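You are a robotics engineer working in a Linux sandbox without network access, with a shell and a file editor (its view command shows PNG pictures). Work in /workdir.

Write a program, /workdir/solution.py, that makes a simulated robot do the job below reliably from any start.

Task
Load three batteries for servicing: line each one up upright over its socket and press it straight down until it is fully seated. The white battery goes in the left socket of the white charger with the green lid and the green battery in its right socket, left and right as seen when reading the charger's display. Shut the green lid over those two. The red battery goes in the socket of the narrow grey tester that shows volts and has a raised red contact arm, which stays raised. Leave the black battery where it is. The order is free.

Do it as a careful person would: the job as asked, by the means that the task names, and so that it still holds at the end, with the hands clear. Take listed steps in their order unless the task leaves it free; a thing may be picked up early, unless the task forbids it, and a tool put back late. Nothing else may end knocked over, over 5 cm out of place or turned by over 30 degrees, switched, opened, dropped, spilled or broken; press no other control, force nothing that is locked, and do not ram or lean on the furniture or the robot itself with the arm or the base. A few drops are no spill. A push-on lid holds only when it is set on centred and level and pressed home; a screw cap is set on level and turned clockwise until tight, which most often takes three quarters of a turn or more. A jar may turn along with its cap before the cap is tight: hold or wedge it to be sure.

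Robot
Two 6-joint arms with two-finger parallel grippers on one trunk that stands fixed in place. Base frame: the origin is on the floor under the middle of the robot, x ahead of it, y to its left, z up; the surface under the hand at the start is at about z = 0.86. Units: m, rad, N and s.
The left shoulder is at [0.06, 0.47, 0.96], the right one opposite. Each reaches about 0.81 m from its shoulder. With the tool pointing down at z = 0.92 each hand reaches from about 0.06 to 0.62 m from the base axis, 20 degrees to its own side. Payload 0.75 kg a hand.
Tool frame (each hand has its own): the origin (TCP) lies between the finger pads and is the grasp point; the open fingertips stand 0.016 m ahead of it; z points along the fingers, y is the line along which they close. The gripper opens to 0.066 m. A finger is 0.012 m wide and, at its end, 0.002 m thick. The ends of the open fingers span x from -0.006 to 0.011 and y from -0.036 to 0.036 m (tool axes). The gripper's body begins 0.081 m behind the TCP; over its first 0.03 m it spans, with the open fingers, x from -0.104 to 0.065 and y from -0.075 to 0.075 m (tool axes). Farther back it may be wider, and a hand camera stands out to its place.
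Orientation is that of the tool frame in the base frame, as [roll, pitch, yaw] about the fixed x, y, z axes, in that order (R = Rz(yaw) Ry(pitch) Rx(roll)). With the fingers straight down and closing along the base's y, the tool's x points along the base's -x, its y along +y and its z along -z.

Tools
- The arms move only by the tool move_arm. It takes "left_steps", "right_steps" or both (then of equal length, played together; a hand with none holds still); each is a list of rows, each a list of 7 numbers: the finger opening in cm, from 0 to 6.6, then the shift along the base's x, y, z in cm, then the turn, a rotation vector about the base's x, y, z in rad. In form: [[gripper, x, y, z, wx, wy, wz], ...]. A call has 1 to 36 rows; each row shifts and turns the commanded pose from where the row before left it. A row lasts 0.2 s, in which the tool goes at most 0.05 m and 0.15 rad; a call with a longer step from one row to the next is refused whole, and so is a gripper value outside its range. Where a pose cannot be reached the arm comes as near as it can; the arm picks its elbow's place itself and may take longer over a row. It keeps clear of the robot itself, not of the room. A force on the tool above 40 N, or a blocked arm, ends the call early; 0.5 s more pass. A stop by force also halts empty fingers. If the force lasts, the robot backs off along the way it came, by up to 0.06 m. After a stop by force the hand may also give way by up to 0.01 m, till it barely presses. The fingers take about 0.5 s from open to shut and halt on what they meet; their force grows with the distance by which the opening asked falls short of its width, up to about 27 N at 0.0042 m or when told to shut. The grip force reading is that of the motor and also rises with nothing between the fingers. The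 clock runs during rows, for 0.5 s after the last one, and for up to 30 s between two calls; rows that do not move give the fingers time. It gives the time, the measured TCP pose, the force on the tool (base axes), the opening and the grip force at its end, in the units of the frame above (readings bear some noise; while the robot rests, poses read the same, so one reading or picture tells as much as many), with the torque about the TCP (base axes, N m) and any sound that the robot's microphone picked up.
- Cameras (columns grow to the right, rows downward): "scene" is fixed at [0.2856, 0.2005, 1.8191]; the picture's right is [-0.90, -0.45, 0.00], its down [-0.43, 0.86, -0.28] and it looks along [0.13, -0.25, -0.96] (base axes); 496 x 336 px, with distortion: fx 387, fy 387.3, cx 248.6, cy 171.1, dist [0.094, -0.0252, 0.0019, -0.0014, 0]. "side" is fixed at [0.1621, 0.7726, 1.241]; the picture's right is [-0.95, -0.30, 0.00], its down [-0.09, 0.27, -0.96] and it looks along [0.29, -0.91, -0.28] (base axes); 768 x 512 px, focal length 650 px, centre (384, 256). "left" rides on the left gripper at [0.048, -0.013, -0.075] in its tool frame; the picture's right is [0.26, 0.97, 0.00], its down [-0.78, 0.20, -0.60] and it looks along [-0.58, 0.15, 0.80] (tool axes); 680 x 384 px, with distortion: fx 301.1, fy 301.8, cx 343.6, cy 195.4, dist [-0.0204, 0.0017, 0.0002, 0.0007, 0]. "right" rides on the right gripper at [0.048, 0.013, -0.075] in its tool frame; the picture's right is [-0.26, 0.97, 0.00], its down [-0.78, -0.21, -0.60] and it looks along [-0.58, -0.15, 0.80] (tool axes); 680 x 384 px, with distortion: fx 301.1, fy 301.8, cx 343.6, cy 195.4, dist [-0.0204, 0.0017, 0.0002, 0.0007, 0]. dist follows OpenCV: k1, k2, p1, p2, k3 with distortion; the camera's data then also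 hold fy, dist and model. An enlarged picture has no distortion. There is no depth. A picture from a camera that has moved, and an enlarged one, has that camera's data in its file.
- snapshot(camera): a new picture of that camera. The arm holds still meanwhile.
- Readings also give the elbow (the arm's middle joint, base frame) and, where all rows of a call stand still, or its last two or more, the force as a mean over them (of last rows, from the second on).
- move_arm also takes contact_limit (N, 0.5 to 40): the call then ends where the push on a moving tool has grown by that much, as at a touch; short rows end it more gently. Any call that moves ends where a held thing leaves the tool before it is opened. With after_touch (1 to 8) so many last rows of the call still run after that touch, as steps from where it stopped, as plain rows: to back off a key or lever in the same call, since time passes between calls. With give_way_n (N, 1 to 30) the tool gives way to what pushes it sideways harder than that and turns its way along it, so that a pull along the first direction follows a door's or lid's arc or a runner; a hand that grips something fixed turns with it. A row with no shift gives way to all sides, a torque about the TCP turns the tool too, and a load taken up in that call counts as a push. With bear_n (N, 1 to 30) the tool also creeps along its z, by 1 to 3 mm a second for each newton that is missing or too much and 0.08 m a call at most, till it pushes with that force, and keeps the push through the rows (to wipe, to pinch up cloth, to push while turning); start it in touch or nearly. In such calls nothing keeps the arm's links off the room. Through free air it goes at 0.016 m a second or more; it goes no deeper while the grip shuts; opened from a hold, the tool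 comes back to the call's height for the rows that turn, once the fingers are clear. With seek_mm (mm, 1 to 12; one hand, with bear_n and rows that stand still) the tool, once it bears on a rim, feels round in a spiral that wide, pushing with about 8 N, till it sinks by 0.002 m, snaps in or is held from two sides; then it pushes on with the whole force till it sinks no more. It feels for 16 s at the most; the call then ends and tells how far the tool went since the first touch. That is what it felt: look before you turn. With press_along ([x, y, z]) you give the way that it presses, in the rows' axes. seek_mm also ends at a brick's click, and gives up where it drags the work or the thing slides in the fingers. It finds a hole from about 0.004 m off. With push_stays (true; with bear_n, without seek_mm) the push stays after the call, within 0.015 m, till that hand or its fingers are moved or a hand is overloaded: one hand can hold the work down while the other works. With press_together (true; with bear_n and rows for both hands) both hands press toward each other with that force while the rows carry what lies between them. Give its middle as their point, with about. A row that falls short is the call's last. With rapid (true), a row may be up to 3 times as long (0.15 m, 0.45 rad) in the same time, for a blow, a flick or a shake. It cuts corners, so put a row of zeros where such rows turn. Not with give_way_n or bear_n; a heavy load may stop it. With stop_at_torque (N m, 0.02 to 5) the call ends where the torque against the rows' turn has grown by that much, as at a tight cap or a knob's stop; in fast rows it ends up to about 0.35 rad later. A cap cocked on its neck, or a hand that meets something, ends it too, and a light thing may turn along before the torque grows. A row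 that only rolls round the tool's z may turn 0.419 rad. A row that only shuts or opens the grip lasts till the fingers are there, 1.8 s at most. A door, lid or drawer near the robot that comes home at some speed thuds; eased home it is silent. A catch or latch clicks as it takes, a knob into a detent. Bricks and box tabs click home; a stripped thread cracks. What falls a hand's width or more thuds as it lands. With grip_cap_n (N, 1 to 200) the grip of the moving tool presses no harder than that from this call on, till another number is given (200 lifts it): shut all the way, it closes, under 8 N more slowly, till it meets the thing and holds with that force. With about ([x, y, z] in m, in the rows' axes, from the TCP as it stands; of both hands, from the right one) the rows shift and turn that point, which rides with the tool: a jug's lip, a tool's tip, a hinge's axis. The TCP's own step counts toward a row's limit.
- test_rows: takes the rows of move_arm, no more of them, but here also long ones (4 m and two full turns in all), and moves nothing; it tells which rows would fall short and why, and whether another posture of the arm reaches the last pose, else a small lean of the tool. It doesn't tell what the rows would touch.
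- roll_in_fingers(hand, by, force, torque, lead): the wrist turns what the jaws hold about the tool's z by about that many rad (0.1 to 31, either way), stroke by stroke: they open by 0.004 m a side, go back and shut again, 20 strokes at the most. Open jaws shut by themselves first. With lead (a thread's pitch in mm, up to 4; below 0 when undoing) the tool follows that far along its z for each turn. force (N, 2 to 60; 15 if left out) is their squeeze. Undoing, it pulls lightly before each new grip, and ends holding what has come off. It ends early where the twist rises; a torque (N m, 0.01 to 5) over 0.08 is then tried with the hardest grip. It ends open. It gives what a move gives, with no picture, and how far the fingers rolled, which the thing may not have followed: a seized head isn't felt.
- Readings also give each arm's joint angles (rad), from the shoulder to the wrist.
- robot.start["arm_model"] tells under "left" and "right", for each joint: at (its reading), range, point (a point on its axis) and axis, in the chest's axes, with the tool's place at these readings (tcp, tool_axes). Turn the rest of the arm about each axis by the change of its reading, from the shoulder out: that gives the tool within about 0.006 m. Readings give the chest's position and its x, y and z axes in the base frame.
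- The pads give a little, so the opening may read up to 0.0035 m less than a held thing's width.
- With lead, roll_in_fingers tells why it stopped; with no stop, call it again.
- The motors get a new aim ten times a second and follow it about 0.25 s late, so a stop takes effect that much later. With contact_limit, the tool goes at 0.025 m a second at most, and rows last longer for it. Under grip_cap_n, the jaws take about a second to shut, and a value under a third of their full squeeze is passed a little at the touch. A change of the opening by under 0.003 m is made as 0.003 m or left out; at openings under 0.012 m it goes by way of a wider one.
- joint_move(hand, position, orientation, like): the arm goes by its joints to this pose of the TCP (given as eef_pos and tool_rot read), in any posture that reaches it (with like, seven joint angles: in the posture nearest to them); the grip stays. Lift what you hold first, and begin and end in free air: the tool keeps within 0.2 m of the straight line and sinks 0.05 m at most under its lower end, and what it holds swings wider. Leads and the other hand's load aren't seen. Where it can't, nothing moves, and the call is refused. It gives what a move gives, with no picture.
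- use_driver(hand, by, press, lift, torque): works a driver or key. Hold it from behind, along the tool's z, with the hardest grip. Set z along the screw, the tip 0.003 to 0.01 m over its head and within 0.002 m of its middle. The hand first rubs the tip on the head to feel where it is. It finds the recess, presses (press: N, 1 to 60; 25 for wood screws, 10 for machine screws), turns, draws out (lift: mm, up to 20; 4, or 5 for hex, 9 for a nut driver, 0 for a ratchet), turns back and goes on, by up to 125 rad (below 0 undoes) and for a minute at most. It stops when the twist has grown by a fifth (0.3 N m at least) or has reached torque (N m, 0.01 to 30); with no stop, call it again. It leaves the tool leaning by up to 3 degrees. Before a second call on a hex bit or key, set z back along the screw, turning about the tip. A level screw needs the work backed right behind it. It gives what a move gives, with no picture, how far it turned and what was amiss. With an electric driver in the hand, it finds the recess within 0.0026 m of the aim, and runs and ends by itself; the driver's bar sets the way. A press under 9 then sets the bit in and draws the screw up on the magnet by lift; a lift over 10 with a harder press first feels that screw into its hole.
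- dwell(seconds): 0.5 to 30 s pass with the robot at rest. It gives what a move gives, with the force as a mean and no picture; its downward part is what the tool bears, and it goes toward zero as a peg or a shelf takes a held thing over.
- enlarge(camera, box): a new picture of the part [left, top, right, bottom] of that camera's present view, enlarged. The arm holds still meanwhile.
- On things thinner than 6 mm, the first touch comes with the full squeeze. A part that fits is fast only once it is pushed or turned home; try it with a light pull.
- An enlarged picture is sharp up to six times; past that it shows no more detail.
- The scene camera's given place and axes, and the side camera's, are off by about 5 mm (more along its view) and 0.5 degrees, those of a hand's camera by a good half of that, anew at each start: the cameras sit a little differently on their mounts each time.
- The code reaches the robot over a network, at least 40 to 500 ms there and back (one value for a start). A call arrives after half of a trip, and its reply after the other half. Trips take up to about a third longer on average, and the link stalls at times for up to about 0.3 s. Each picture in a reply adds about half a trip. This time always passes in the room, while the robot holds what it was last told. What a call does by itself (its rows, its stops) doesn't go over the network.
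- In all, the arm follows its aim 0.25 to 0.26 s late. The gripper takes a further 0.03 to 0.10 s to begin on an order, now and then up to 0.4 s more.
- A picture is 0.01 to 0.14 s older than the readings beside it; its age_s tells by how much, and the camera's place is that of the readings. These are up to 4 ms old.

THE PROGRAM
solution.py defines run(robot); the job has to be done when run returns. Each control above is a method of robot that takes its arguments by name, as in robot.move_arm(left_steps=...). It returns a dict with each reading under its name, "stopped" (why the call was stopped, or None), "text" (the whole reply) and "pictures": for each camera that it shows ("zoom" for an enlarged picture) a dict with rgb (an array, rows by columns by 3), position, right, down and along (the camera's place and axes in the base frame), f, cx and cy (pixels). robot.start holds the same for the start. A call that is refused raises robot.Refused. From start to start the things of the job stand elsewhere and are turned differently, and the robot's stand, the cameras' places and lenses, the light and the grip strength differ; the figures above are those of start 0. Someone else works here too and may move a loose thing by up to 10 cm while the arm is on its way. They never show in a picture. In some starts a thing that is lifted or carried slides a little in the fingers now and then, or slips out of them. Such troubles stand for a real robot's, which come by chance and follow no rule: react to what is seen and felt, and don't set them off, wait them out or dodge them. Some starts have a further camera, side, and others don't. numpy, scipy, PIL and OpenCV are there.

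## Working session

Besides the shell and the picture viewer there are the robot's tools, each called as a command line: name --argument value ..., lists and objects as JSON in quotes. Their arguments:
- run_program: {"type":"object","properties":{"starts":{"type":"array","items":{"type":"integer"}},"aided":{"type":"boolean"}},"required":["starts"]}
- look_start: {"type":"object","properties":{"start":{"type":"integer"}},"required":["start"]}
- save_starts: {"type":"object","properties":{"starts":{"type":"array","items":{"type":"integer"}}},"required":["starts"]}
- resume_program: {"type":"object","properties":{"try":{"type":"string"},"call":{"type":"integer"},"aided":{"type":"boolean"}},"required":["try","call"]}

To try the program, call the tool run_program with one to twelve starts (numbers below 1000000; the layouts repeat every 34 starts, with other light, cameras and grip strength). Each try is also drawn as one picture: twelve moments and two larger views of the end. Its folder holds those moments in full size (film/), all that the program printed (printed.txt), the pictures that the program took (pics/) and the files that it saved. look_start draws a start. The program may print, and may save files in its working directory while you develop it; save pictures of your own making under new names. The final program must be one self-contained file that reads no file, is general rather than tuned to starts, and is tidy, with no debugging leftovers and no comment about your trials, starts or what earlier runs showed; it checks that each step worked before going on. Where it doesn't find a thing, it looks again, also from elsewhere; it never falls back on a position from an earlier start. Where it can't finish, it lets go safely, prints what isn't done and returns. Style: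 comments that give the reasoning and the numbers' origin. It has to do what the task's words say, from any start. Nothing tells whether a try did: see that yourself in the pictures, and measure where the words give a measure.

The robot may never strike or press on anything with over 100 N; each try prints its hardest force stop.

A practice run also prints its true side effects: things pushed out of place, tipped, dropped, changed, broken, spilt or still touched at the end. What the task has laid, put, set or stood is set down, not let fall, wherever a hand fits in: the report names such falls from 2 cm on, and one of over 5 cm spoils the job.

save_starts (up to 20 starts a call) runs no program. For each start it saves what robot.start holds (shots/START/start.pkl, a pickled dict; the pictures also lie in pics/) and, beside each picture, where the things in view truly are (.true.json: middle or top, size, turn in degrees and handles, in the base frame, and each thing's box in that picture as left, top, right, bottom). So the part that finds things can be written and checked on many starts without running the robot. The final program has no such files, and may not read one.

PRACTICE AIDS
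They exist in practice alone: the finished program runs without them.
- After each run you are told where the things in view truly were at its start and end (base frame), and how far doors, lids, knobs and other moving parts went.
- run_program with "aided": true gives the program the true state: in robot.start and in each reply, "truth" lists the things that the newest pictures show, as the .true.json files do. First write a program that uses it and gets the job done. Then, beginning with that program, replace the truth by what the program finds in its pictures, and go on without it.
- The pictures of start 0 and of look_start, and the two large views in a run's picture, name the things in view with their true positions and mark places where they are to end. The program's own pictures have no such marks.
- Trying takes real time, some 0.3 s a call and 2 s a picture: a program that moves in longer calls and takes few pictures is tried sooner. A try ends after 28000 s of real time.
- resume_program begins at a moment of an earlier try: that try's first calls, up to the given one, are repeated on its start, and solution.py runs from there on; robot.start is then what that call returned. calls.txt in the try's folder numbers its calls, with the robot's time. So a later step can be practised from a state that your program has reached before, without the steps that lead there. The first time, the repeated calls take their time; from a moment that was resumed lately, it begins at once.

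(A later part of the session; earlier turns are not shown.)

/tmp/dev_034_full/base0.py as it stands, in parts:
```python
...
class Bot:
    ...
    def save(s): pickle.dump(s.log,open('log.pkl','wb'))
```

run_program --starts '[323452,42230,885873,762865,226343,603279,298520,961030,577036,882460,714028,510005]'

```text
start 323452: the program ran to its end; ended at 383 s after 252 calls; force stops 0; side effects: none; picture: runs/038_start323452/film.png
truly, at the start (base frame, m): rechargeable battery middle [0.358, -0.021, 0.885], turned 37.0 degrees; battery charger first well top [0.57, -0.02, 0.882], turned -90.0 degrees; rechargeable battery middle [0.411, -0.22, 0.885], turned 21.0 degrees; battery charger second well top [0.57, -0.08, 0.882], turned -90.0 degrees; battery charger lid middle [0.619, -0.05, 0.97], turned to 100.2 degrees (shut 0.0, open 105.0); alkaline battery middle [0.361, 0.249, 0.885], turned 6.0 degrees; battery tester well top [0.47, 0.12, 0.882], turned -90.0 degrees; alkaline battery middle [0.34, -0.07, 0.885], turned 90.0 degrees; light bulb middle [0.408, -0.29, 0.917], turned 90.0 degrees; battery tester contact lid middle [0.518, 0.12, 0.97], turned to 100.1 degrees (shut 0.0, open 105.0); battery tester test button middle [0.432, 0.092, 0.885], slid to -0.0 (shut 0.0, open 0.003); battery tester middle [0.45, 0.12, 0.898], turned -90.0 degrees; light bulb middle [0.408, -0.385, 0.917], turned 90.0 degrees; battery charger middle [0.55, -0.05, 0.896], turned -90.0 degrees; bulb stand middle [0.408, -0.385, 0.871], turned -90.0 degrees; drive eraser start button middle [0.653, 0.18, 1.003], slid to -0.0 (shut 0.0, open 0.003)
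truly, at the end (base frame, m): rechargeable battery middle [0.567, -0.018, 0.907], turned 83.0 degrees; battery charger first well top [0.569, -0.02, 0.882], turned -90.0 degrees; rechargeable battery middle [0.567, -0.082, 0.907], turned 90.0 degrees; battery charger second well top [0.57, -0.08, 0.882], turned -90.0 degrees; battery charger lid middle [0.577, -0.05, 0.937], turned to 0.4 degrees (shut 0.0, open 105.0); alkaline battery middle [0.471, 0.119, 0.907], turned 14.0 degrees; battery tester well top [0.47, 0.12, 0.882], turned -90.0 degrees; alkaline battery middle [0.34, -0.07, 0.885], turned 90.0 degrees; light bulb middle [0.408, -0.29, 0.917], turned 90.0 degrees; light bulb middle [0.408, -0.385, 0.917], turned 90.0 degrees; battery tester test button middle [0.432, 0.092, 0.885], slid to -0.0 (shut 0.0, open 0.003); battery tester middle [0.45, 0.12, 0.898], turned -90.0 degrees; bulb stand middle [0.408, -0.385, 0.871], turned -90.0 degrees; battery tester contact lid middle [0.518, 0.12, 0.97], turned to 100.2 degrees (shut 0.0, open 105.0); hard drive middle [0.378, 0.435, 0.873], turned -90.0 degrees
truly, parts that move: battery charger lid turns from 0 (shut) to 105 (open) degrees: 100.2 at the start, 0.4 to 105 on the way, 0.4 at the end; battery tester contact lid turns from 0 (shut) to 105 (open) degrees: 100.1 at the start, 100.1 to 100.2 on the way, 100.2 at the end; battery tester test button slides from 0 (shut) to 3 (open) mm: -0 at the start, -0 to -0 on the way, -0 at the end; drive eraser start button slides from 0 (shut) to 3 (open) mm: -0 at the start, -0 to -0 on the way, -0 at the end; bulb tester test button slides from 0 (shut) to 3 (open) mm: -0 at the start, -0 to -0 on the way, -0 at the end; drive eraser drawer slides from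 0 (shut) to 170 (open) mm: 0 at the start, 0 to 0 on the way, 0 at the end

start 42230: the program ran to its end; ended at 381 s after 234 calls; force stops 0; side effects: none; picture: runs/038_start42230/film.png
truly, at the start (base frame, m): rechargeable battery middle [0.384, -0.022, 0.885], turned 78.0 degrees; battery charger first well top [0.57, -0.07, 0.882], turned -90.0 degrees; rechargeable battery middle [0.449, -0.168, 0.885], turned -72.0 degrees; battery charger second well top [0.57, -0.13, 0.882], turned -90.0 degrees; battery charger lid middle [0.619, -0.1, 0.97], turned to 100.2 degrees (shut 0.0, open 105.0); alkaline battery middle [0.462, 0.267, 0.885], turned -17.0 degrees; battery tester well top [0.47, 0.07, 0.882], turned -90.0 degrees; alkaline battery middle [0.34, -0.12, 0.885], turned 90.0 degrees; battery tester test button middle [0.432, 0.042, 0.885], slid to -0.0 (shut 0.0, open 0.003); battery tester contact lid middle [0.518, 0.07, 0.97], turned to 100.1 degrees (shut 0.0, open 105.0); battery tester middle [0.45, 0.07, 0.898], turned -90.0 degrees; light bulb middle [0.408, -0.34, 0.917], turned 90.0 degrees; battery charger middle [0.55, -0.1, 0.896], turned -90.0 degrees; light bulb middle [0.408, -0.435, 0.917], turned 90.0 degrees; drive eraser start button middle [0.653, 0.13, 1.003], slid to -0.0 (shut 0.0, open 0.003); hard drive middle [0.378, 0.385, 0.873], turned -90.0 degrees
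truly, at the end (base frame, m): rechargeable battery middle [0.571, -0.07, 0.907], turned 46.0 degrees; rechargeable battery middle [0.57, -0.13, 0.907], turned -86.0 degrees; battery charger second well top [0.57, -0.13, 0.882], turned -90.0 degrees; battery charger lid middle [0.578, -0.1, 0.937], turned to 0.4 degrees (shut 0.0, open 105.0); alkaline battery middle [0.468, 0.072, 0.907], turned -77.0 degrees; battery tester well top [0.47, 0.07, 0.882], turned -90.0 degrees; alkaline battery middle [0.34, -0.12, 0.885], turned 90.0 degrees; light bulb middle [0.408, -0.34, 0.917], turned 90.0 degrees; hard drive middle [0.378, 0.385, 0.873], turned -90.0 degrees; light bulb middle [0.408, -0.435, 0.917], turned 90.0 degrees; battery tester test button middle [0.432, 0.042, 0.885], slid to -0.0 (shut 0.0, open 0.003)
truly, parts that move: battery charger lid turns from 0 (shut) to 105 (open) degrees: 100.2 at the start, 0.4 to 100.8 on the way, 0.4 at the end; battery tester test button slides from 0 (shut) to 3 (open) mm: -0 at the start, -0 to -0 on the way, -0 at the end; battery tester contact lid turns from 0 (shut) to 105 (open) degrees: 100.1 at the start, 100.1 to 101.4 on the way, 101.4 at the end; drive eraser start button slides from 0 (shut) to 3 (open) mm: -0 at the start, -0 to -0 on the way, -0 at the end; drive eraser drawer slides from 0 (shut) to 170 (open) mm: 0 at the start, 0 to 0 on the way, 0 at the end; bulb tester test button slides from 0 (shut) to 3 (open) mm: -0 at the start, -0 to -0 on the way, -0 at the end

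start 885873: the program ran to its end; ended at 417 s after 241 calls; force stops 0; side effects: none; picture: runs/038_start885873/film.png
truly, at the start (base frame, m): rechargeable battery middle [0.461, 0.029, 0.885], turned -23.0 degrees; battery charger first well top [0.57, -0.02, 0.882], turned -90.0 degrees; rechargeable battery middle [0.484, -0.17, 0.885], turned 39.0 degrees; battery charger second well top [0.57, -0.08, 0.882], turned -90.0 degrees; battery charger lid middle [0.619, -0.05, 0.97], turned to 100.2 degrees (shut 0.0, open 105.0); alkaline battery middle [0.454, 0.233, 0.885], turned 77.0 degrees; battery tester well top [0.47, 0.12, 0.882], turned -90.0 degrees; alkaline battery middle [0.34, -0.07, 0.885], turned 90.0 degrees; battery tester test button middle [0.432, 0.092, 0.885], slid to -0.0 (shut 0.0, open 0.003); light bulb middle [0.408, -0.29, 0.917], turned 90.0 degrees; battery tester contact lid middle [0.518, 0.12, 0.97], turned to 100.1 degrees (shut 0.0, open 105.0); battery tester middle [0.45, 0.12, 0.898], turned -90.0 degrees; light bulb middle [0.408, -0.385, 0.917], turned 90.0 degrees; battery charger middle [0.55, -0.05, 0.896], turned -90.0 degrees; bulb stand middle [0.408, -0.385, 0.871], turned -90.0 degrees; drive eraser start button middle [0.653, 0.18, 1.003], slid to -0.0 (shut 0.0, open 0.003)
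truly, at the end (base frame, m): rechargeable battery middle [0.568, -0.022, 0.907], turned -24.0 degrees; battery charger first well top [0.57, -0.02, 0.882], turned -90.0 degrees; rechargeable battery middle [0.568, -0.082, 0.907], turned 61.0 degrees; battery charger second well top [0.57, -0.08, 0.882], turned -90.0 degrees; battery charger lid middle [0.577, -0.05, 0.937], turned to 0.4 degrees (shut 0.0, open 105.0); alkaline battery middle [0.468, 0.122, 0.907], turned 94.0 degrees; battery tester well top [0.47, 0.12, 0.882], turned -90.0 degrees; alkaline battery middle [0.34, -0.07, 0.885], turned 90.0 degrees; light bulb middle [0.408, -0.29, 0.917], turned 90.0 degrees; light bulb middle [0.408, -0.385, 0.917], turned 90.0 degrees; battery tester test button middle [0.432, 0.092, 0.885], slid to -0.0 (shut 0.0, open 0.003); battery tester middle [0.45, 0.12, 0.898], turned -90.0 degrees; hard drive middle [0.378, 0.435, 0.873], turned -90.0 degrees; battery tester contact lid middle [0.518, 0.12, 0.97], turned to 101.6 degrees (shut 0.0, open 105.0); bulb stand middle [0.408, -0.385, 0.871], turned -90.0 degrees
truly, parts that move: battery charger lid turns from 0 (shut) to 105 (open) degrees: 100.2 at the start, 0.4 to 101.4 on the way, 0.4 at the end; battery tester test button slides from 0 (shut) to 3 (open) mm: -0 at the start, -0 to -0 on the way, -0 at the end; battery tester contact lid turns from 0 (shut) to 105 (open) degrees: 100.1 at the start, 100.1 to 101.6 on the way, 101.6 at the end; drive eraser start button slides from 0 (shut) to 3 (open) mm: -0 at the start, -0 to -0 on the way, -0 at the end; drive eraser drawer slides from 0 (shut) to 170 (open) mm: 0 at the start, 0 to 0 on the way, 0 at the end; bulb tester test button slides from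 0 (shut) to 3 (open) mm: -0 at the start, -0 to -0 on the way, -0 at the end

start 762865: the program ran to its end; ended at 417 s after 238 calls; force stops 0; side effects: none; picture: runs/038_start762865/film.png
truly, at the start (base frame, m): rechargeable battery middle [0.439, -0.029, 0.885], turned 90.0 degrees; battery charger first well top [0.57, -0.02, 0.882], turned -90.0 degrees; rechargeable battery middle [0.464, -0.237, 0.885], turned 96.0 degrees; battery charger second well top [0.57, -0.08, 0.882], turned -90.0 degrees; battery charger lid middle [0.619, -0.05, 0.97], turned to 100.2 degrees (shut 0.0, open 105.0); alkaline battery middle [0.432, 0.217, 0.885], turned -142.0 degrees; battery tester well top [0.47, 0.12, 0.882], turned -90.0 degrees; light bulb middle [0.408, -0.29, 0.917], turned 90.0 degrees; alkaline battery middle [0.34, -0.07, 0.885], turned 90.0 degrees; battery tester test button middle [0.432, 0.092, 0.885], slid to -0.0 (shut 0.0, open 0.003); battery tester contact lid middle [0.518, 0.12, 0.97], turned to 100.1 degrees (shut 0.0, open 105.0); light bulb middle [0.408, -0.385, 0.917], turned 90.0 degrees; battery tester middle [0.45, 0.12, 0.898], turned -90.0 degrees; bulb stand middle [0.408, -0.385, 0.871], turned -90.0 degrees; light bulb middle [0.408, -0.48, 0.917], turned 90.0 degrees; battery charger middle [0.55, -0.05, 0.896], turned -90.0 degrees
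truly, at the end (base frame, m): rechargeable battery middle [0.569, -0.022, 0.907], turned 55.0 degrees; battery charger first well top [0.57, -0.02, 0.882], turned -90.0 degrees; rechargeable battery middle [0.569, -0.082, 0.907], turned 174.0 degrees; battery charger second well top [0.57, -0.08, 0.882], turned -90.0 degrees; battery charger lid middle [0.578, -0.05, 0.937], turned to 0.4 degrees (shut 0.0, open 105.0); alkaline battery middle [0.47, 0.119, 0.907], turned -121.0 degrees; battery tester well top [0.47, 0.12, 0.882], turned -90.0 degrees; alkaline battery middle [0.34, -0.07, 0.885], turned 90.0 degrees; light bulb middle [0.408, -0.29, 0.917], turned 90.0 degrees; light bulb middle [0.408, -0.385, 0.917], turned 90.0 degrees; battery tester test button middle [0.432, 0.092, 0.885], slid to -0.0 (shut 0.0, open 0.003); battery tester middle [0.45, 0.12, 0.898], turned -90.0 degrees; hard drive middle [0.378, 0.435, 0.873], turned -90.0 degrees; battery tester contact lid middle [0.518, 0.12, 0.97], turned to 100.3 degrees (shut 0.0, open 105.0)
truly, parts that move: battery charger lid turns from 0 (shut) to 105 (open) degrees: 100.2 at the start, 0.4 to 101.1 on the way, 0.4 at the end; battery tester test button slides from 0 (shut) to 3 (open) mm: -0 at the start, -0 to -0 on the way, -0 at the end; battery tester contact lid turns from 0 (shut) to 105 (open) degrees: 100.1 at the start, 100.1 to 100.3 on the way, 100.3 at the end; drive eraser start button slides from 0 (shut) to 3 (open) mm: -0 at the start, -0 to -0 on the way, -0 at the end; drive eraser drawer slides from 0 (shut) to 170 (open) mm: 0 at the start, 0 to 0 on the way, 0 at the end; bulb tester test button slides from 0 (shut) to 3 (open) mm: -0 at the start, -0 to -0 on the way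, -0 at the end

start 226343: the program ran to its end; ended at 369 s after 221 calls; force stops 0; side effects: none; picture: runs/038_start226343/film.png
truly, at the start (base frame, m): rechargeable battery middle [0.457, 0.023, 0.885], turned -178.0 degrees; battery charger first well top [0.57, 0.03, 0.882], turned -90.0 degrees; rechargeable battery middle [0.378, -0.053, 0.885], turned 53.0 degrees; battery charger second well top [0.57, -0.03, 0.882], turned -90.0 degrees; battery charger lid middle [0.619, 0.0, 0.97], turned to 100.2 degrees (shut 0.0, open 105.0); alkaline battery middle [0.5, 0.254, 0.885], turned -140.0 degrees; battery tester well top [0.47, 0.17, 0.882], turned -90.0 degrees; alkaline battery middle [0.34, -0.02, 0.885], turned 90.0 degrees; battery tester contact lid middle [0.518, 0.17, 0.97], turned to 100.1 degrees (shut 0.0, open 105.0); battery tester test button middle [0.432, 0.142, 0.885], slid to -0.0 (shut 0.0, open 0.003); light bulb middle [0.408, -0.24, 0.917], turned 90.0 degrees; battery tester middle [0.45, 0.17, 0.898], turned -90.0 degrees; light bulb middle [0.408, -0.335, 0.917], turned 90.0 degrees; drive eraser start button middle [0.653, 0.23, 1.003], slid to -0.0 (shut 0.0, open 0.003); bulb stand middle [0.408, -0.335, 0.871], turned -90.0 degrees; battery charger middle [0.55, 0.0, 0.896], turned -90.0 degrees
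truly, at the end (base frame, m): rechargeable battery middle [0.569, 0.032, 0.907], turned -170.0 degrees; battery charger first well top [0.57, 0.03, 0.882], turned -90.0 degrees; rechargeable battery middle [0.571, -0.028, 0.907], turned 4.0 degrees; battery charger second well top [0.57, -0.03, 0.882], turned -90.0 degrees; battery charger lid middle [0.578, 0.0, 0.937], turned to 0.4 degrees (shut 0.0, open 105.0); alkaline battery middle [0.471, 0.17, 0.907], turned -111.0 degrees; battery tester well top [0.47, 0.17, 0.882], turned -90.0 degrees; light bulb middle [0.408, -0.24, 0.917], turned 90.0 degrees; light bulb middle [0.408, -0.335, 0.917], turned 90.0 degrees; alkaline battery middle [0.34, -0.02, 0.885], turned 90.0 degrees; battery tester test button middle [0.432, 0.142, 0.885], slid to -0.0 (shut 0.0, open 0.003); bulb stand middle [0.408, -0.335, 0.871], turned -90.0 degrees; light bulb middle [0.408, -0.43, 0.917], turned 90.0 degrees; battery tester middle [0.45, 0.17, 0.898], turned -90.0 degrees; battery tester contact lid middle [0.518, 0.17, 0.97], turned to 100.3 degrees (shut 0.0, open 105.0)
truly, parts that move: battery charger lid turns from 0 (shut) to 105 (open) degrees: 100.2 at the start, 0.4 to 100.9 on the way, 0.4 at the end; battery tester contact lid turns from 0 (shut) to 105 (open) degrees: 100.1 at the start, 100.1 to 100.3 on the way, 100.3 at the end; battery tester test button slides from 0 (shut) to 3 (open) mm: -0 at the start, -0 to -0 on the way, -0 at the end; drive eraser start button slides from 0 (shut) to 3 (open) mm: -0 at the start, -0 to -0 on the way, -0 at the end; drive eraser drawer slides from 0 (shut) to 170 (open) mm: 0 at the start, 0 to 0 on the way, 0 at the end; bulb tester test button slides from 0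 (shut) to 3 (open) mm: -0 at the start, -0 to -0 on the way, -0 at the end

start 603279: the program ran to its end; ended at 413 s after 263 calls; force stops 0; side effects: none; picture: runs/038_start603279/film.png
truly, at the start (base frame, m): rechargeable battery middle [0.417, -0.024, 0.885], turned 153.0 degrees; battery charger first well top [0.57, -0.07, 0.882], turned -90.0 degrees; rechargeable battery middle [0.378, -0.143, 0.885], turned -94.0 degrees; battery charger second well top [0.57, -0.13, 0.882], turned -90.0 degrees; battery charger lid middle [0.619, -0.1, 0.97], turned to 100.2 degrees (shut 0.0, open 105.0); alkaline battery middle [0.422, 0.227, 0.885], turned -32.0 degrees; battery tester well top [0.47, 0.07, 0.882], turned -90.0 degrees; alkaline battery middle [0.34, -0.12, 0.885], turned 90.0 degrees; light bulb middle [0.408, -0.34, 0.917], turned 90.0 degrees; battery tester contact lid middle [0.518, 0.07, 0.97], turned to 100.1 degrees (shut 0.0, open 105.0); battery tester test button middle [0.432, 0.042, 0.885], slid to -0.0 (shut 0.0, open 0.003); battery tester middle [0.45, 0.07, 0.898], turned -90.0 degrees; light bulb middle [0.408, -0.435, 0.917], turned 90.0 degrees; battery charger middle [0.55, -0.1, 0.896], turned -90.0 degrees; bulb stand middle [0.408, -0.435, 0.871], turned -90.0 degrees; drive eraser start button middle [0.653, 0.13, 1.003], slid to -0.0 (shut 0.0, open 0.003)
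truly, at the end (base frame, m): rechargeable battery middle [0.568, -0.072, 0.907], turned 129.0 degrees; battery charger first well top [0.57, -0.071, 0.882], turned -89.0 degrees; rechargeable battery middle [0.569, -0.131, 0.907], turned 144.0 degrees; battery charger second well top [0.571, -0.131, 0.882], turned -89.0 degrees; battery charger lid middle [0.578, -0.101, 0.937], turned to 0.4 degrees (shut 0.0, open 105.0); alkaline battery middle [0.468, 0.071, 0.907], turned -19.0 degrees; battery tester well top [0.47, 0.07, 0.882], turned -90.0 degrees; alkaline battery middle [0.34, -0.12, 0.885], turned 90.0 degrees; light bulb middle [0.408, -0.34, 0.917], turned 90.0 degrees; hard drive middle [0.378, 0.385, 0.873], turned -90.0 degrees; light bulb middle [0.408, -0.435, 0.917], turned 90.0 degrees; battery tester test button middle [0.432, 0.042, 0.885], slid to -0.0 (shut 0.0, open 0.003)
truly, parts that move: battery charger lid turns from 0 (shut) to 105 (open) degrees: 100.2 at the start, 0.3 to 102.5 on the way, 0.4 at the end; battery tester contact lid turns from 0 (shut) to 105 (open) degrees: 100.1 at the start, 100.1 to 100.3 on the way, 100.3 at the end; battery tester test button slides from 0 (shut) to 3 (open) mm: -0 at the start, -0 to -0 on the way, -0 at the end; drive eraser start button slides from 0 (shut) to 3 (open) mm: -0 at the start, -0 to -0 on the way, -0 at the end; drive eraser drawer slides from 0 (shut) to 170 (open) mm: 0 at the start, 0 to 0 on the way, 0 at the end; bulb tester test button slides from 0 (shut) to 3 (open) mm: -0 at the start, -0 to -0 on the way, -0 at the end

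start 298520: the program ran to its end; ended at 324 s after 227 calls; force stops 0; side effects: none; picture: runs/038_start298520/film.png
truly, at the start (base frame, m): rechargeable battery middle [0.463, 0.021, 0.885], turned -122.0 degrees; battery charger first well top [0.57, 0.03, 0.882], turned -90.0 degrees; rechargeable battery middle [0.478, -0.166, 0.885], turned -158.0 degrees; battery charger second well top [0.57, -0.03, 0.882], turned -90.0 degrees; battery charger lid middle [0.619, 0.0, 0.97], turned to 100.2 degrees (shut 0.0, open 105.0); alkaline battery middle [0.449, 0.305, 0.885], turned 50.0 degrees; battery tester well top [0.47, 0.17, 0.882], turned -90.0 degrees; alkaline battery middle [0.34, -0.02, 0.885], turned 90.0 degrees; light bulb middle [0.408, -0.24, 0.917], turned 90.0 degrees; battery tester test button middle [0.432, 0.142, 0.885], slid to -0.0 (shut 0.0, open 0.003); battery tester contact lid middle [0.518, 0.17, 0.97], turned to 100.1 degrees (shut 0.0, open 105.0); light bulb middle [0.408, -0.335, 0.917], turned 90.0 degrees; battery tester middle [0.45, 0.17, 0.898], turned -90.0 degrees; bulb stand middle [0.408, -0.335, 0.871], turned -90.0 degrees; light bulb middle [0.408, -0.43, 0.917], turned 90.0 degrees; battery charger middle [0.55, 0.0, 0.896], turned -90.0 degrees
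truly, at the end (base frame, m): rechargeable battery middle [0.57, 0.03, 0.907], turned -123.0 degrees; battery charger first well top [0.57, 0.03, 0.882], turned -90.0 degrees; rechargeable battery middle [0.568, -0.032, 0.907], turned -101.0 degrees; battery charger second well top [0.57, -0.03, 0.882], turned -90.0 degrees; battery charger lid middle [0.578, 0.0, 0.937], turned to 0.4 degrees (shut 0.0, open 105.0); alkaline battery middle [0.47, 0.169, 0.907], turned 61.0 degrees; battery tester well top [0.47, 0.17, 0.882], turned -90.0 degrees; light bulb middle [0.408, -0.24, 0.917], turned 90.0 degrees; alkaline battery middle [0.34, -0.02, 0.885], turned 90.0 degrees; light bulb middle [0.408, -0.335, 0.917], turned 90.0 degrees; battery tester test button middle [0.432, 0.142, 0.885], slid to -0.0 (shut 0.0, open 0.003); battery tester middle [0.45, 0.17, 0.898], turned -90.0 degrees; bulb stand middle [0.408, -0.335, 0.871], turned -90.0 degrees; light bulb middle [0.408, -0.43, 0.917], turned 90.0 degrees; battery tester contact lid middle [0.518, 0.17, 0.97], turned to 100.3 degrees (shut 0.0, open 105.0)
truly, parts that move: battery charger lid turns from 0 (shut) to 105 (open) degrees: 100.2 at the start, 0.4 to 100.7 on the way, 0.4 at the end; battery tester test button slides from 0 (shut) to 3 (open) mm: -0 at the start, -0 to -0 on the way, -0 at the end; battery tester contact lid turns from 0 (shut) to 105 (open) degrees: 100.1 at the start, 100.1 to 100.3 on the way, 100.3 at the end; drive eraser start button slides from 0 (shut) to 3 (open) mm: -0 at the start, -0 to -0 on the way, -0 at the end; drive eraser drawer slides from 0 (shut) to 170 (open) mm: 0 at the start, 0 to 0 on the way, 0 at the end; bulb tester test button slides from 0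 (shut) to 3 (open) mm: -0 at the start, -0 to -0 on the way, -0 at the end

start 961030: the program ran to its end; ended at 384 s after 270 calls; force stops 0; side effects: none; picture: runs/038_start961030/film.png
truly, at the start (base frame, m): rechargeable battery middle [0.412, 0.022, 0.885], turned 51.0 degrees; battery charger first well top [0.57, -0.02, 0.882], turned -90.0 degrees; rechargeable battery middle [0.427, -0.181, 0.885], turned -150.0 degrees; battery charger second well top [0.57, -0.08, 0.882], turned -90.0 degrees; battery charger lid middle [0.619, -0.05, 0.97], turned to 100.2 degrees (shut 0.0, open 105.0); alkaline battery middle [0.435, 0.233, 0.885], turned 40.0 degrees; battery tester well top [0.47, 0.12, 0.882], turned -90.0 degrees; alkaline battery middle [0.34, -0.07, 0.885], turned 90.0 degrees; battery tester test button middle [0.432, 0.092, 0.885], slid to -0.0 (shut 0.0, open 0.003); battery tester contact lid middle [0.518, 0.12, 0.97], turned to 100.1 degrees (shut 0.0, open 105.0); light bulb middle [0.408, -0.29, 0.917], turned 90.0 degrees; battery tester middle [0.45, 0.12, 0.898], turned -90.0 degrees; light bulb middle [0.408, -0.385, 0.917], turned 90.0 degrees; battery charger middle [0.55, -0.05, 0.896], turned -90.0 degrees; bulb stand middle [0.408, -0.385, 0.871], turned -90.0 degrees; drive eraser start button middle [0.653, 0.18, 1.003], slid to -0.0 (shut 0.0, open 0.003)
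truly, at the end (base frame, m): rechargeable battery middle [0.571, -0.019, 0.907], turned 55.0 degrees; battery charger first well top [0.57, -0.02, 0.882], turned -90.0 degrees; rechargeable battery middle [0.568, -0.081, 0.907], turned -122.0 degrees; battery charger second well top [0.57, -0.08, 0.882], turned -90.0 degrees; battery charger lid middle [0.578, -0.05, 0.937], turned to 0.4 degrees (shut 0.0, open 105.0); alkaline battery middle [0.47, 0.12, 0.907], turned 58.0 degrees; battery tester well top [0.47, 0.12, 0.882], turned -90.0 degrees; alkaline battery middle [0.34, -0.07, 0.885], turned 90.0 degrees; light bulb middle [0.408, -0.29, 0.917], turned 90.0 degrees; light bulb middle [0.408, -0.385, 0.917], turned 90.0 degrees; battery tester test button middle [0.432, 0.092, 0.885], slid to -0.0 (shut 0.0, open 0.003); battery tester middle [0.45, 0.12, 0.898], turned -90.0 degrees; bulb stand middle [0.408, -0.385, 0.871], turned -90.0 degrees; hard drive middle [0.378, 0.435, 0.873], turned -90.0 degrees; battery tester contact lid middle [0.518, 0.12, 0.97], turned to 100.3 degrees (shut 0.0, open 105.0)
truly, parts that move: battery charger lid turns from 0 (shut) to 105 (open) degrees: 100.2 at the start, 0.4 to 100.8 on the way, 0.4 at the end; battery tester test button slides from 0 (shut) to 3 (open) mm: -0 at the start, -0 to -0 on the way, -0 at the end; battery tester contact lid turns from 0 (shut) to 105 (open) degrees: 100.1 at the start, 100.1 to 100.3 on the way, 100.3 at the end; drive eraser start button slides from 0 (shut) to 3 (open) mm: -0 at the start, -0 to -0 on the way, -0 at the end; bulb tester test button slides from 0 (shut) to 3 (open) mm: -0 at the start, -0 to -0 on the way, -0 at the end; drive eraser drawer slides from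 0 (shut) to 170 (open) mm: 0 at the start, 0 to 0 on the way, 0 at the end

start 577036: the program ran to its end; ended at 347 s after 250 calls; force stops 0; side effects: none; picture: runs/038_start577036/film.png
truly, at the start (base frame, m): rechargeable battery middle [0.375, -0.097, 0.885], turned -102.0 degrees; battery charger first well top [0.57, -0.12, 0.882], turned -90.0 degrees; rechargeable battery middle [0.45, -0.263, 0.885], turned -44.0 degrees; battery charger second well top [0.57, -0.18, 0.882], turned -90.0 degrees; battery charger lid middle [0.619, -0.15, 0.97], turned to 100.2 degrees (shut 0.0, open 105.0); alkaline battery middle [0.373, 0.102, 0.885], turned 150.0 degrees; battery tester well top [0.47, 0.02, 0.882], turned -90.0 degrees; light bulb middle [0.408, -0.39, 0.917], turned 90.0 degrees; alkaline battery middle [0.34, -0.17, 0.885], turned 90.0 degrees; battery tester contact lid middle [0.518, 0.02, 0.97], turned to 100.1 degrees (shut 0.0, open 105.0); battery tester test button middle [0.432, -0.008, 0.885], slid to -0.0 (shut 0.0, open 0.003); battery tester middle [0.45, 0.02, 0.898], turned -90.0 degrees; light bulb middle [0.408, -0.485, 0.917], turned 90.0 degrees; bulb stand middle [0.408, -0.485, 0.871], turned -90.0 degrees; battery charger middle [0.55, -0.15, 0.896], turned -90.0 degrees; light bulb middle [0.408, -0.58, 0.917], turned 90.0 degrees
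truly, at the end (base frame, m): rechargeable battery middle [0.567, -0.123, 0.907], turned -138.0 degrees; battery charger first well top [0.569, -0.121, 0.882], turned -90.0 degrees; rechargeable battery middle [0.569, -0.181, 0.907], turned -40.0 degrees; battery charger second well top [0.569, -0.181, 0.882], turned -90.0 degrees; battery charger lid middle [0.576, -0.151, 0.937], turned to 0.4 degrees (shut 0.0, open 105.0); alkaline battery middle [0.469, 0.022, 0.907], turned 165.0 degrees; battery tester well top [0.47, 0.02, 0.882], turned -90.0 degrees; alkaline battery middle [0.34, -0.17, 0.885], turned 90.0 degrees; hard drive middle [0.378, 0.335, 0.873], turned -90.0 degrees; light bulb middle [0.408, -0.39, 0.917], turned 90.0 degrees
truly, parts that move: battery charger lid turns from 0 (shut) to 105 (open) degrees: 100.2 at the start, 0.3 to 105 on the way, 0.4 at the end; battery tester contact lid turns from 0 (shut) to 105 (open) degrees: 100.1 at the start, 100.1 to 100.7 on the way, 100.7 at the end; battery tester test button slides from 0 (shut) to 3 (open) mm: -0 at the start, -0 to -0 on the way, -0 at the end; drive eraser start button slides from 0 (shut) to 3 (open) mm: -0 at the start, -0 to -0 on the way, -0 at the end; drive eraser drawer slides from 0 (shut) to 170 (open) mm: 0 at the start, 0 to 0 on the way, 0 at the end; bulb tester test button slides from 0 (shut) to 3 (open) mm: -0 at the start, -0 to -0 on the way, -0 at the end

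start 882460: the program ran to its end; ended at 432 s after 274 calls; force stops 0; side effects: none; picture: runs/038_start882460/film.png
truly, at the start (base frame, m): rechargeable battery middle [0.445, -0.112, 0.885], turned -106.0 degrees; battery charger first well top [0.57, -0.12, 0.882], turned -90.0 degrees; rechargeable battery middle [0.359, -0.274, 0.885], turned 27.0 degrees; battery charger second well top [0.57, -0.18, 0.882], turned -90.0 degrees; battery charger lid middle [0.619, -0.15, 0.97], turned to 100.2 degrees (shut 0.0, open 105.0); alkaline battery middle [0.413, 0.199, 0.885], turned 74.0 degrees; battery tester well top [0.47, 0.02, 0.882], turned -90.0 degrees; alkaline battery middle [0.34, -0.17, 0.885], turned 90.0 degrees; battery tester contact lid middle [0.518, 0.02, 0.97], turned to 100.1 degrees (shut 0.0, open 105.0); battery tester test button middle [0.432, -0.008, 0.885], slid to -0.0 (shut 0.0, open 0.003); light bulb middle [0.408, -0.39, 0.917], turned 90.0 degrees; battery tester middle [0.45, 0.02, 0.898], turned -90.0 degrees; light bulb middle [0.408, -0.485, 0.917], turned 90.0 degrees; battery charger middle [0.55, -0.15, 0.896], turned -90.0 degrees; hard drive middle [0.378, 0.335, 0.873], turned -90.0 degrees; drive eraser start button middle [0.653, 0.08, 1.003], slid to -0.0 (shut 0.0, open 0.003)
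truly, at the end (base frame, m): rechargeable battery middle [0.571, -0.119, 0.907], turned -137.0 degrees; battery charger first well top [0.57, -0.12, 0.882], turned -90.0 degrees; rechargeable battery middle [0.568, -0.181, 0.907], turned 45.0 degrees; battery charger second well top [0.57, -0.18, 0.882], turned -90.0 degrees; battery charger lid middle [0.577, -0.15, 0.937], turned to 0.4 degrees (shut 0.0, open 105.0); alkaline battery middle [0.467, 0.023, 0.907], turned 52.0 degrees; battery tester well top [0.469, 0.021, 0.882], turned -90.0 degrees; alkaline battery middle [0.34, -0.17, 0.885], turned 90.0 degrees; hard drive middle [0.378, 0.335, 0.873], turned -90.0 degrees; light bulb middle [0.408, -0.39, 0.917], turned 90.0 degrees; battery tester test button middle [0.431, -0.007, 0.885], slid to -0.0 (shut 0.0, open 0.003)
truly, parts that move: battery charger lid turns from 0 (shut) to 105 (open) degrees: 100.2 at the start, 0.4 to 101.1 on the way, 0.4 at the end; battery tester contact lid turns from 0 (shut) to 105 (open) degrees: 100.1 at the start, 100.1 to 105 on the way, 105 at the end; battery tester test button slides from 0 (shut) to 3 (open) mm: -0 at the start, -0 to -0 on the way, -0 at the end; drive eraser start button slides from 0 (shut) to 3 (open) mm: -0 at the start, -0 to -0 on the way, -0 at the end; bulb tester test button slides from 0 (shut) to 3 (open) mm: -0 at the start, -0 to -0 on the way, -0 at the end; drive eraser drawer slides from 0 (shut) to 170 (open) mm: 0 at the start, 0 to 0 on the way, 0 at the end

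start 714028: the program ran to its end; ended at 314 s after 213 calls; force stops 0; side effects: none; picture: runs/038_start714028/film.png
truly, at the start (base frame, m): rechargeable battery middle [0.47, -0.037, 0.885], turned -31.0 degrees; battery charger first well top [0.62, -0.07, 0.882], turned -90.0 degrees; rechargeable battery middle [0.485, -0.164, 0.885], turned -31.0 degrees; battery charger second well top [0.62, -0.13, 0.882], turned -90.0 degrees; battery charger lid middle [0.669, -0.1, 0.97], turned to 100.2 degrees (shut 0.0, open 105.0); alkaline battery middle [0.432, 0.291, 0.885], turned -109.0 degrees; battery tester well top [0.52, 0.07, 0.882], turned -90.0 degrees; alkaline battery middle [0.39, -0.12, 0.885], turned 90.0 degrees; battery tester test button middle [0.482, 0.042, 0.885], slid to -0.0 (shut 0.0, open 0.003); battery tester contact lid middle [0.568, 0.07, 0.97], turned to 100.1 degrees (shut 0.0, open 105.0); battery tester middle [0.5, 0.07, 0.898], turned -90.0 degrees; light bulb middle [0.458, -0.34, 0.917], turned 90.0 degrees; hard drive middle [0.428, 0.385, 0.873], turned -90.0 degrees; light bulb middle [0.458, -0.435, 0.917], turned 90.0 degrees; drive eraser start button middle [0.703, 0.13, 1.003], slid to -0.0 (shut 0.0, open 0.003); battery charger middle [0.6, -0.1, 0.896], turned -90.0 degrees
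truly, at the end (base frame, m): rechargeable battery middle [0.621, -0.07, 0.907], turned -31.0 degrees; battery charger first well top [0.62, -0.07, 0.882], turned -90.0 degrees; rechargeable battery middle [0.622, -0.128, 0.907], turned -43.0 degrees; battery charger second well top [0.62, -0.13, 0.882], turned -90.0 degrees; battery charger lid middle [0.628, -0.1, 0.937], turned to 0.4 degrees (shut 0.0, open 105.0); alkaline battery middle [0.518, 0.072, 0.907], turned -105.0 degrees; battery tester well top [0.52, 0.07, 0.882], turned -90.0 degrees; alkaline battery middle [0.39, -0.12, 0.885], turned 90.0 degrees; light bulb middle [0.458, -0.34, 0.917], turned 90.0 degrees
truly, parts that move: battery charger lid turns from 0 (shut) to 105 (open) degrees: 100.2 at the start, 0.4 to 100.6 on the way, 0.4 at the end; battery tester test button slides from 0 (shut) to 3 (open) mm: -0 at the start, -0 to -0 on the way, -0 at the end; battery tester contact lid turns from 0 (shut) to 105 (open) degrees: 100.1 at the start, 100.1 to 100.4 on the way, 100.4 at the end; drive eraser start button slides from 0 (shut) to 3 (open) mm: -0 at the start, -0 to -0 on the way, -0 at the end; bulb tester test button slides from 0 (shut) to 3 (open) mm: -0 at the start, -0 to -0 on the way, -0 at the end; drive eraser drawer slides from 0 (shut) to 170 (open) mm: 0 at the start, 0 to 0 on the way, 0 at the end

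start 510005: the program ran to its end; ended at 480 s after 275 calls; force stops 0; side effects: none; picture: runs/038_start510005/film.png
truly, at the start (base frame, m): rechargeable battery middle [0.457, 0.023, 0.885], turned -178.0 degrees; battery charger first well top [0.57, 0.03, 0.882], turned -90.0 degrees; rechargeable battery middle [0.378, -0.053, 0.885], turned 53.0 degrees; battery charger second well top [0.57, -0.03, 0.882], turned -90.0 degrees; battery charger lid middle [0.619, 0.0, 0.97], turned to 100.2 degrees (shut 0.0, open 105.0); alkaline battery middle [0.5, 0.254, 0.885], turned -140.0 degrees; battery tester well top [0.47, 0.17, 0.882], turned -90.0 degrees; alkaline battery middle [0.34, -0.02, 0.885], turned 90.0 degrees; battery tester test button middle [0.432, 0.142, 0.885], slid to -0.0 (shut 0.0, open 0.003); light bulb middle [0.408, -0.24, 0.917], turned 90.0 degrees; battery tester contact lid middle [0.518, 0.17, 0.97], turned to 100.1 degrees (shut 0.0, open 105.0); battery tester middle [0.45, 0.17, 0.898], turned -90.0 degrees; light bulb middle [0.408, -0.335, 0.917], turned 90.0 degrees; battery charger middle [0.55, 0.0, 0.896], turned -90.0 degrees; bulb stand middle [0.408, -0.335, 0.871], turned -90.0 degrees; drive eraser start button middle [0.653, 0.23, 1.003], slid to -0.0 (shut 0.0, open 0.003)
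truly, at the end (base frame, m): rechargeable battery middle [0.568, 0.03, 0.907], turned -171.0 degrees; battery charger first well top [0.57, 0.03, 0.882], turned -90.0 degrees; rechargeable battery middle [0.569, -0.03, 0.907], turned 30.0 degrees; battery charger second well top [0.57, -0.03, 0.882], turned -90.0 degrees; battery charger lid middle [0.578, 0.0, 0.937], turned to 0.4 degrees (shut 0.0, open 105.0); alkaline battery middle [0.469, 0.171, 0.907], turned -114.0 degrees; battery tester well top [0.47, 0.17, 0.882], turned -90.0 degrees; light bulb middle [0.408, -0.24, 0.917], turned 90.0 degrees; alkaline battery middle [0.34, -0.02, 0.885], turned 90.0 degrees; light bulb middle [0.408, -0.335, 0.917], turned 90.0 degrees; battery tester test button middle [0.432, 0.142, 0.885], slid to -0.0 (shut 0.0, open 0.003); bulb stand middle [0.408, -0.335, 0.871], turned -90.0 degrees; light bulb middle [0.408, -0.43, 0.917], turned 90.0 degrees; battery tester middle [0.45, 0.17, 0.898], turned -90.0 degrees
truly, parts that move: battery charger lid turns from 0 (shut) to 105 (open) degrees: 100.2 at the start, 0.4 to 105 on the way, 0.4 at the end; battery tester test button slides from 0 (shut) to 3 (open) mm: -0 at the start, -0 to -0 on the way, -0 at the end; battery tester contact lid turns from 0 (shut) to 105 (open) degrees: 100.1 at the start, 100.1 to 100.3 on the way, 100.3 at the end; drive eraser start button slides from 0 (shut) to 3 (open) mm: -0 at the start, -0 to -0 on the way, -0 at the end; drive eraser drawer slides from 0 (shut) to 170 (open) mm: 0 at the start, 0 to 0 on the way, 0 at the end; bulb tester test button slides from 0 (shut) to 3 (open) mm: -0 at the start, -0 to -0 on the way, -0 at the end
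```

```bash
cd /workdir
ls runs/038_start323452/film; python3 - <<'E'
import glob,os
from PIL import Image,ImageDraw
ims=[]
for d in sorted(glob.glob('runs/038_*')):
    z=sorted(glob.glob(d+'/pics/*scene.png'),key=lambda f:int(os.path.basename(f).split('_')[0]))[-1]
    n=int(os.path.basename(z).split('_')[0])
    im=Image.open(z).convert('RGB'); ims.append((d,im))
W,H=ims[0][1].size
M=Image.new('RGB',(W*4,H*3))
for i,(d,im) in enumerate(ims):
    ImageDraw.Draw(im).text((4,4),d[14:],fill=(255,0,0)); M.paste(im,((i%4)*W,(i//4)*H))
M.save('/tmp/m.png')
E
```

```text
00_0s.png
01_23s.png
02_47s.png
03_73s.png
04_97s.png
05_121s.png
06_148s.png
07_186s.png
08_224s.png
09_278s.png
10_334s.png
11_383s.png
```

View /workdir/runs/038_start714028/film.png

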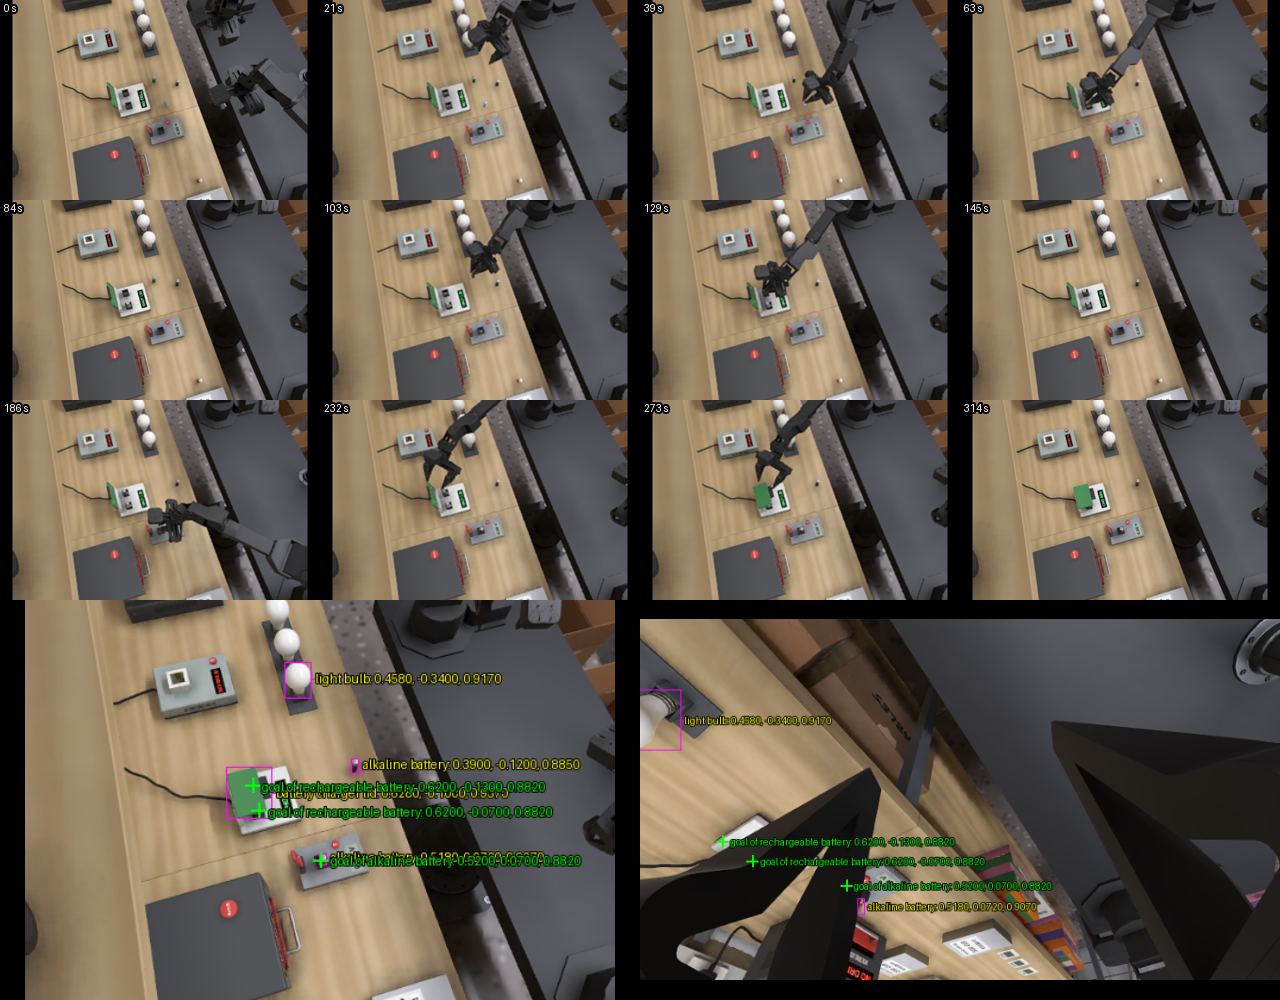

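```bash
cd /workdir; python3 - <<'E'
import numpy as np,glob
rng=np.random.default_rng(3838)
tried={int(d.split('start')[1]) for d in glob.glob('runs/*_start*')}
L=[1,4,6,8,9,11,12,13,14,15,16,17,18,19,23,25,26,27,29,30,31,32,33,28]
rng.shuffle(L)
S=[int(l+34*rng.integers(100,29000)) for l in L]
assert not tried&set(S)
print(S[:12]); print(S[12:])
E
md5sum solution.py dev/cand_038.py
```

```text
[153438, 657790, 852577, 247688, 892849, 451942, 489434, 283845, 323560, 66149, 684700, 265041]
[915819, 602328, 231466, 720415, 821097, 170477, 384042, 581527, 626619, 568631, 399744, 596445]
bcc8148869741692a1014028b4f03567  solution.py
bcc8148869741692a1014028b4f03567  dev/cand_038.py
```

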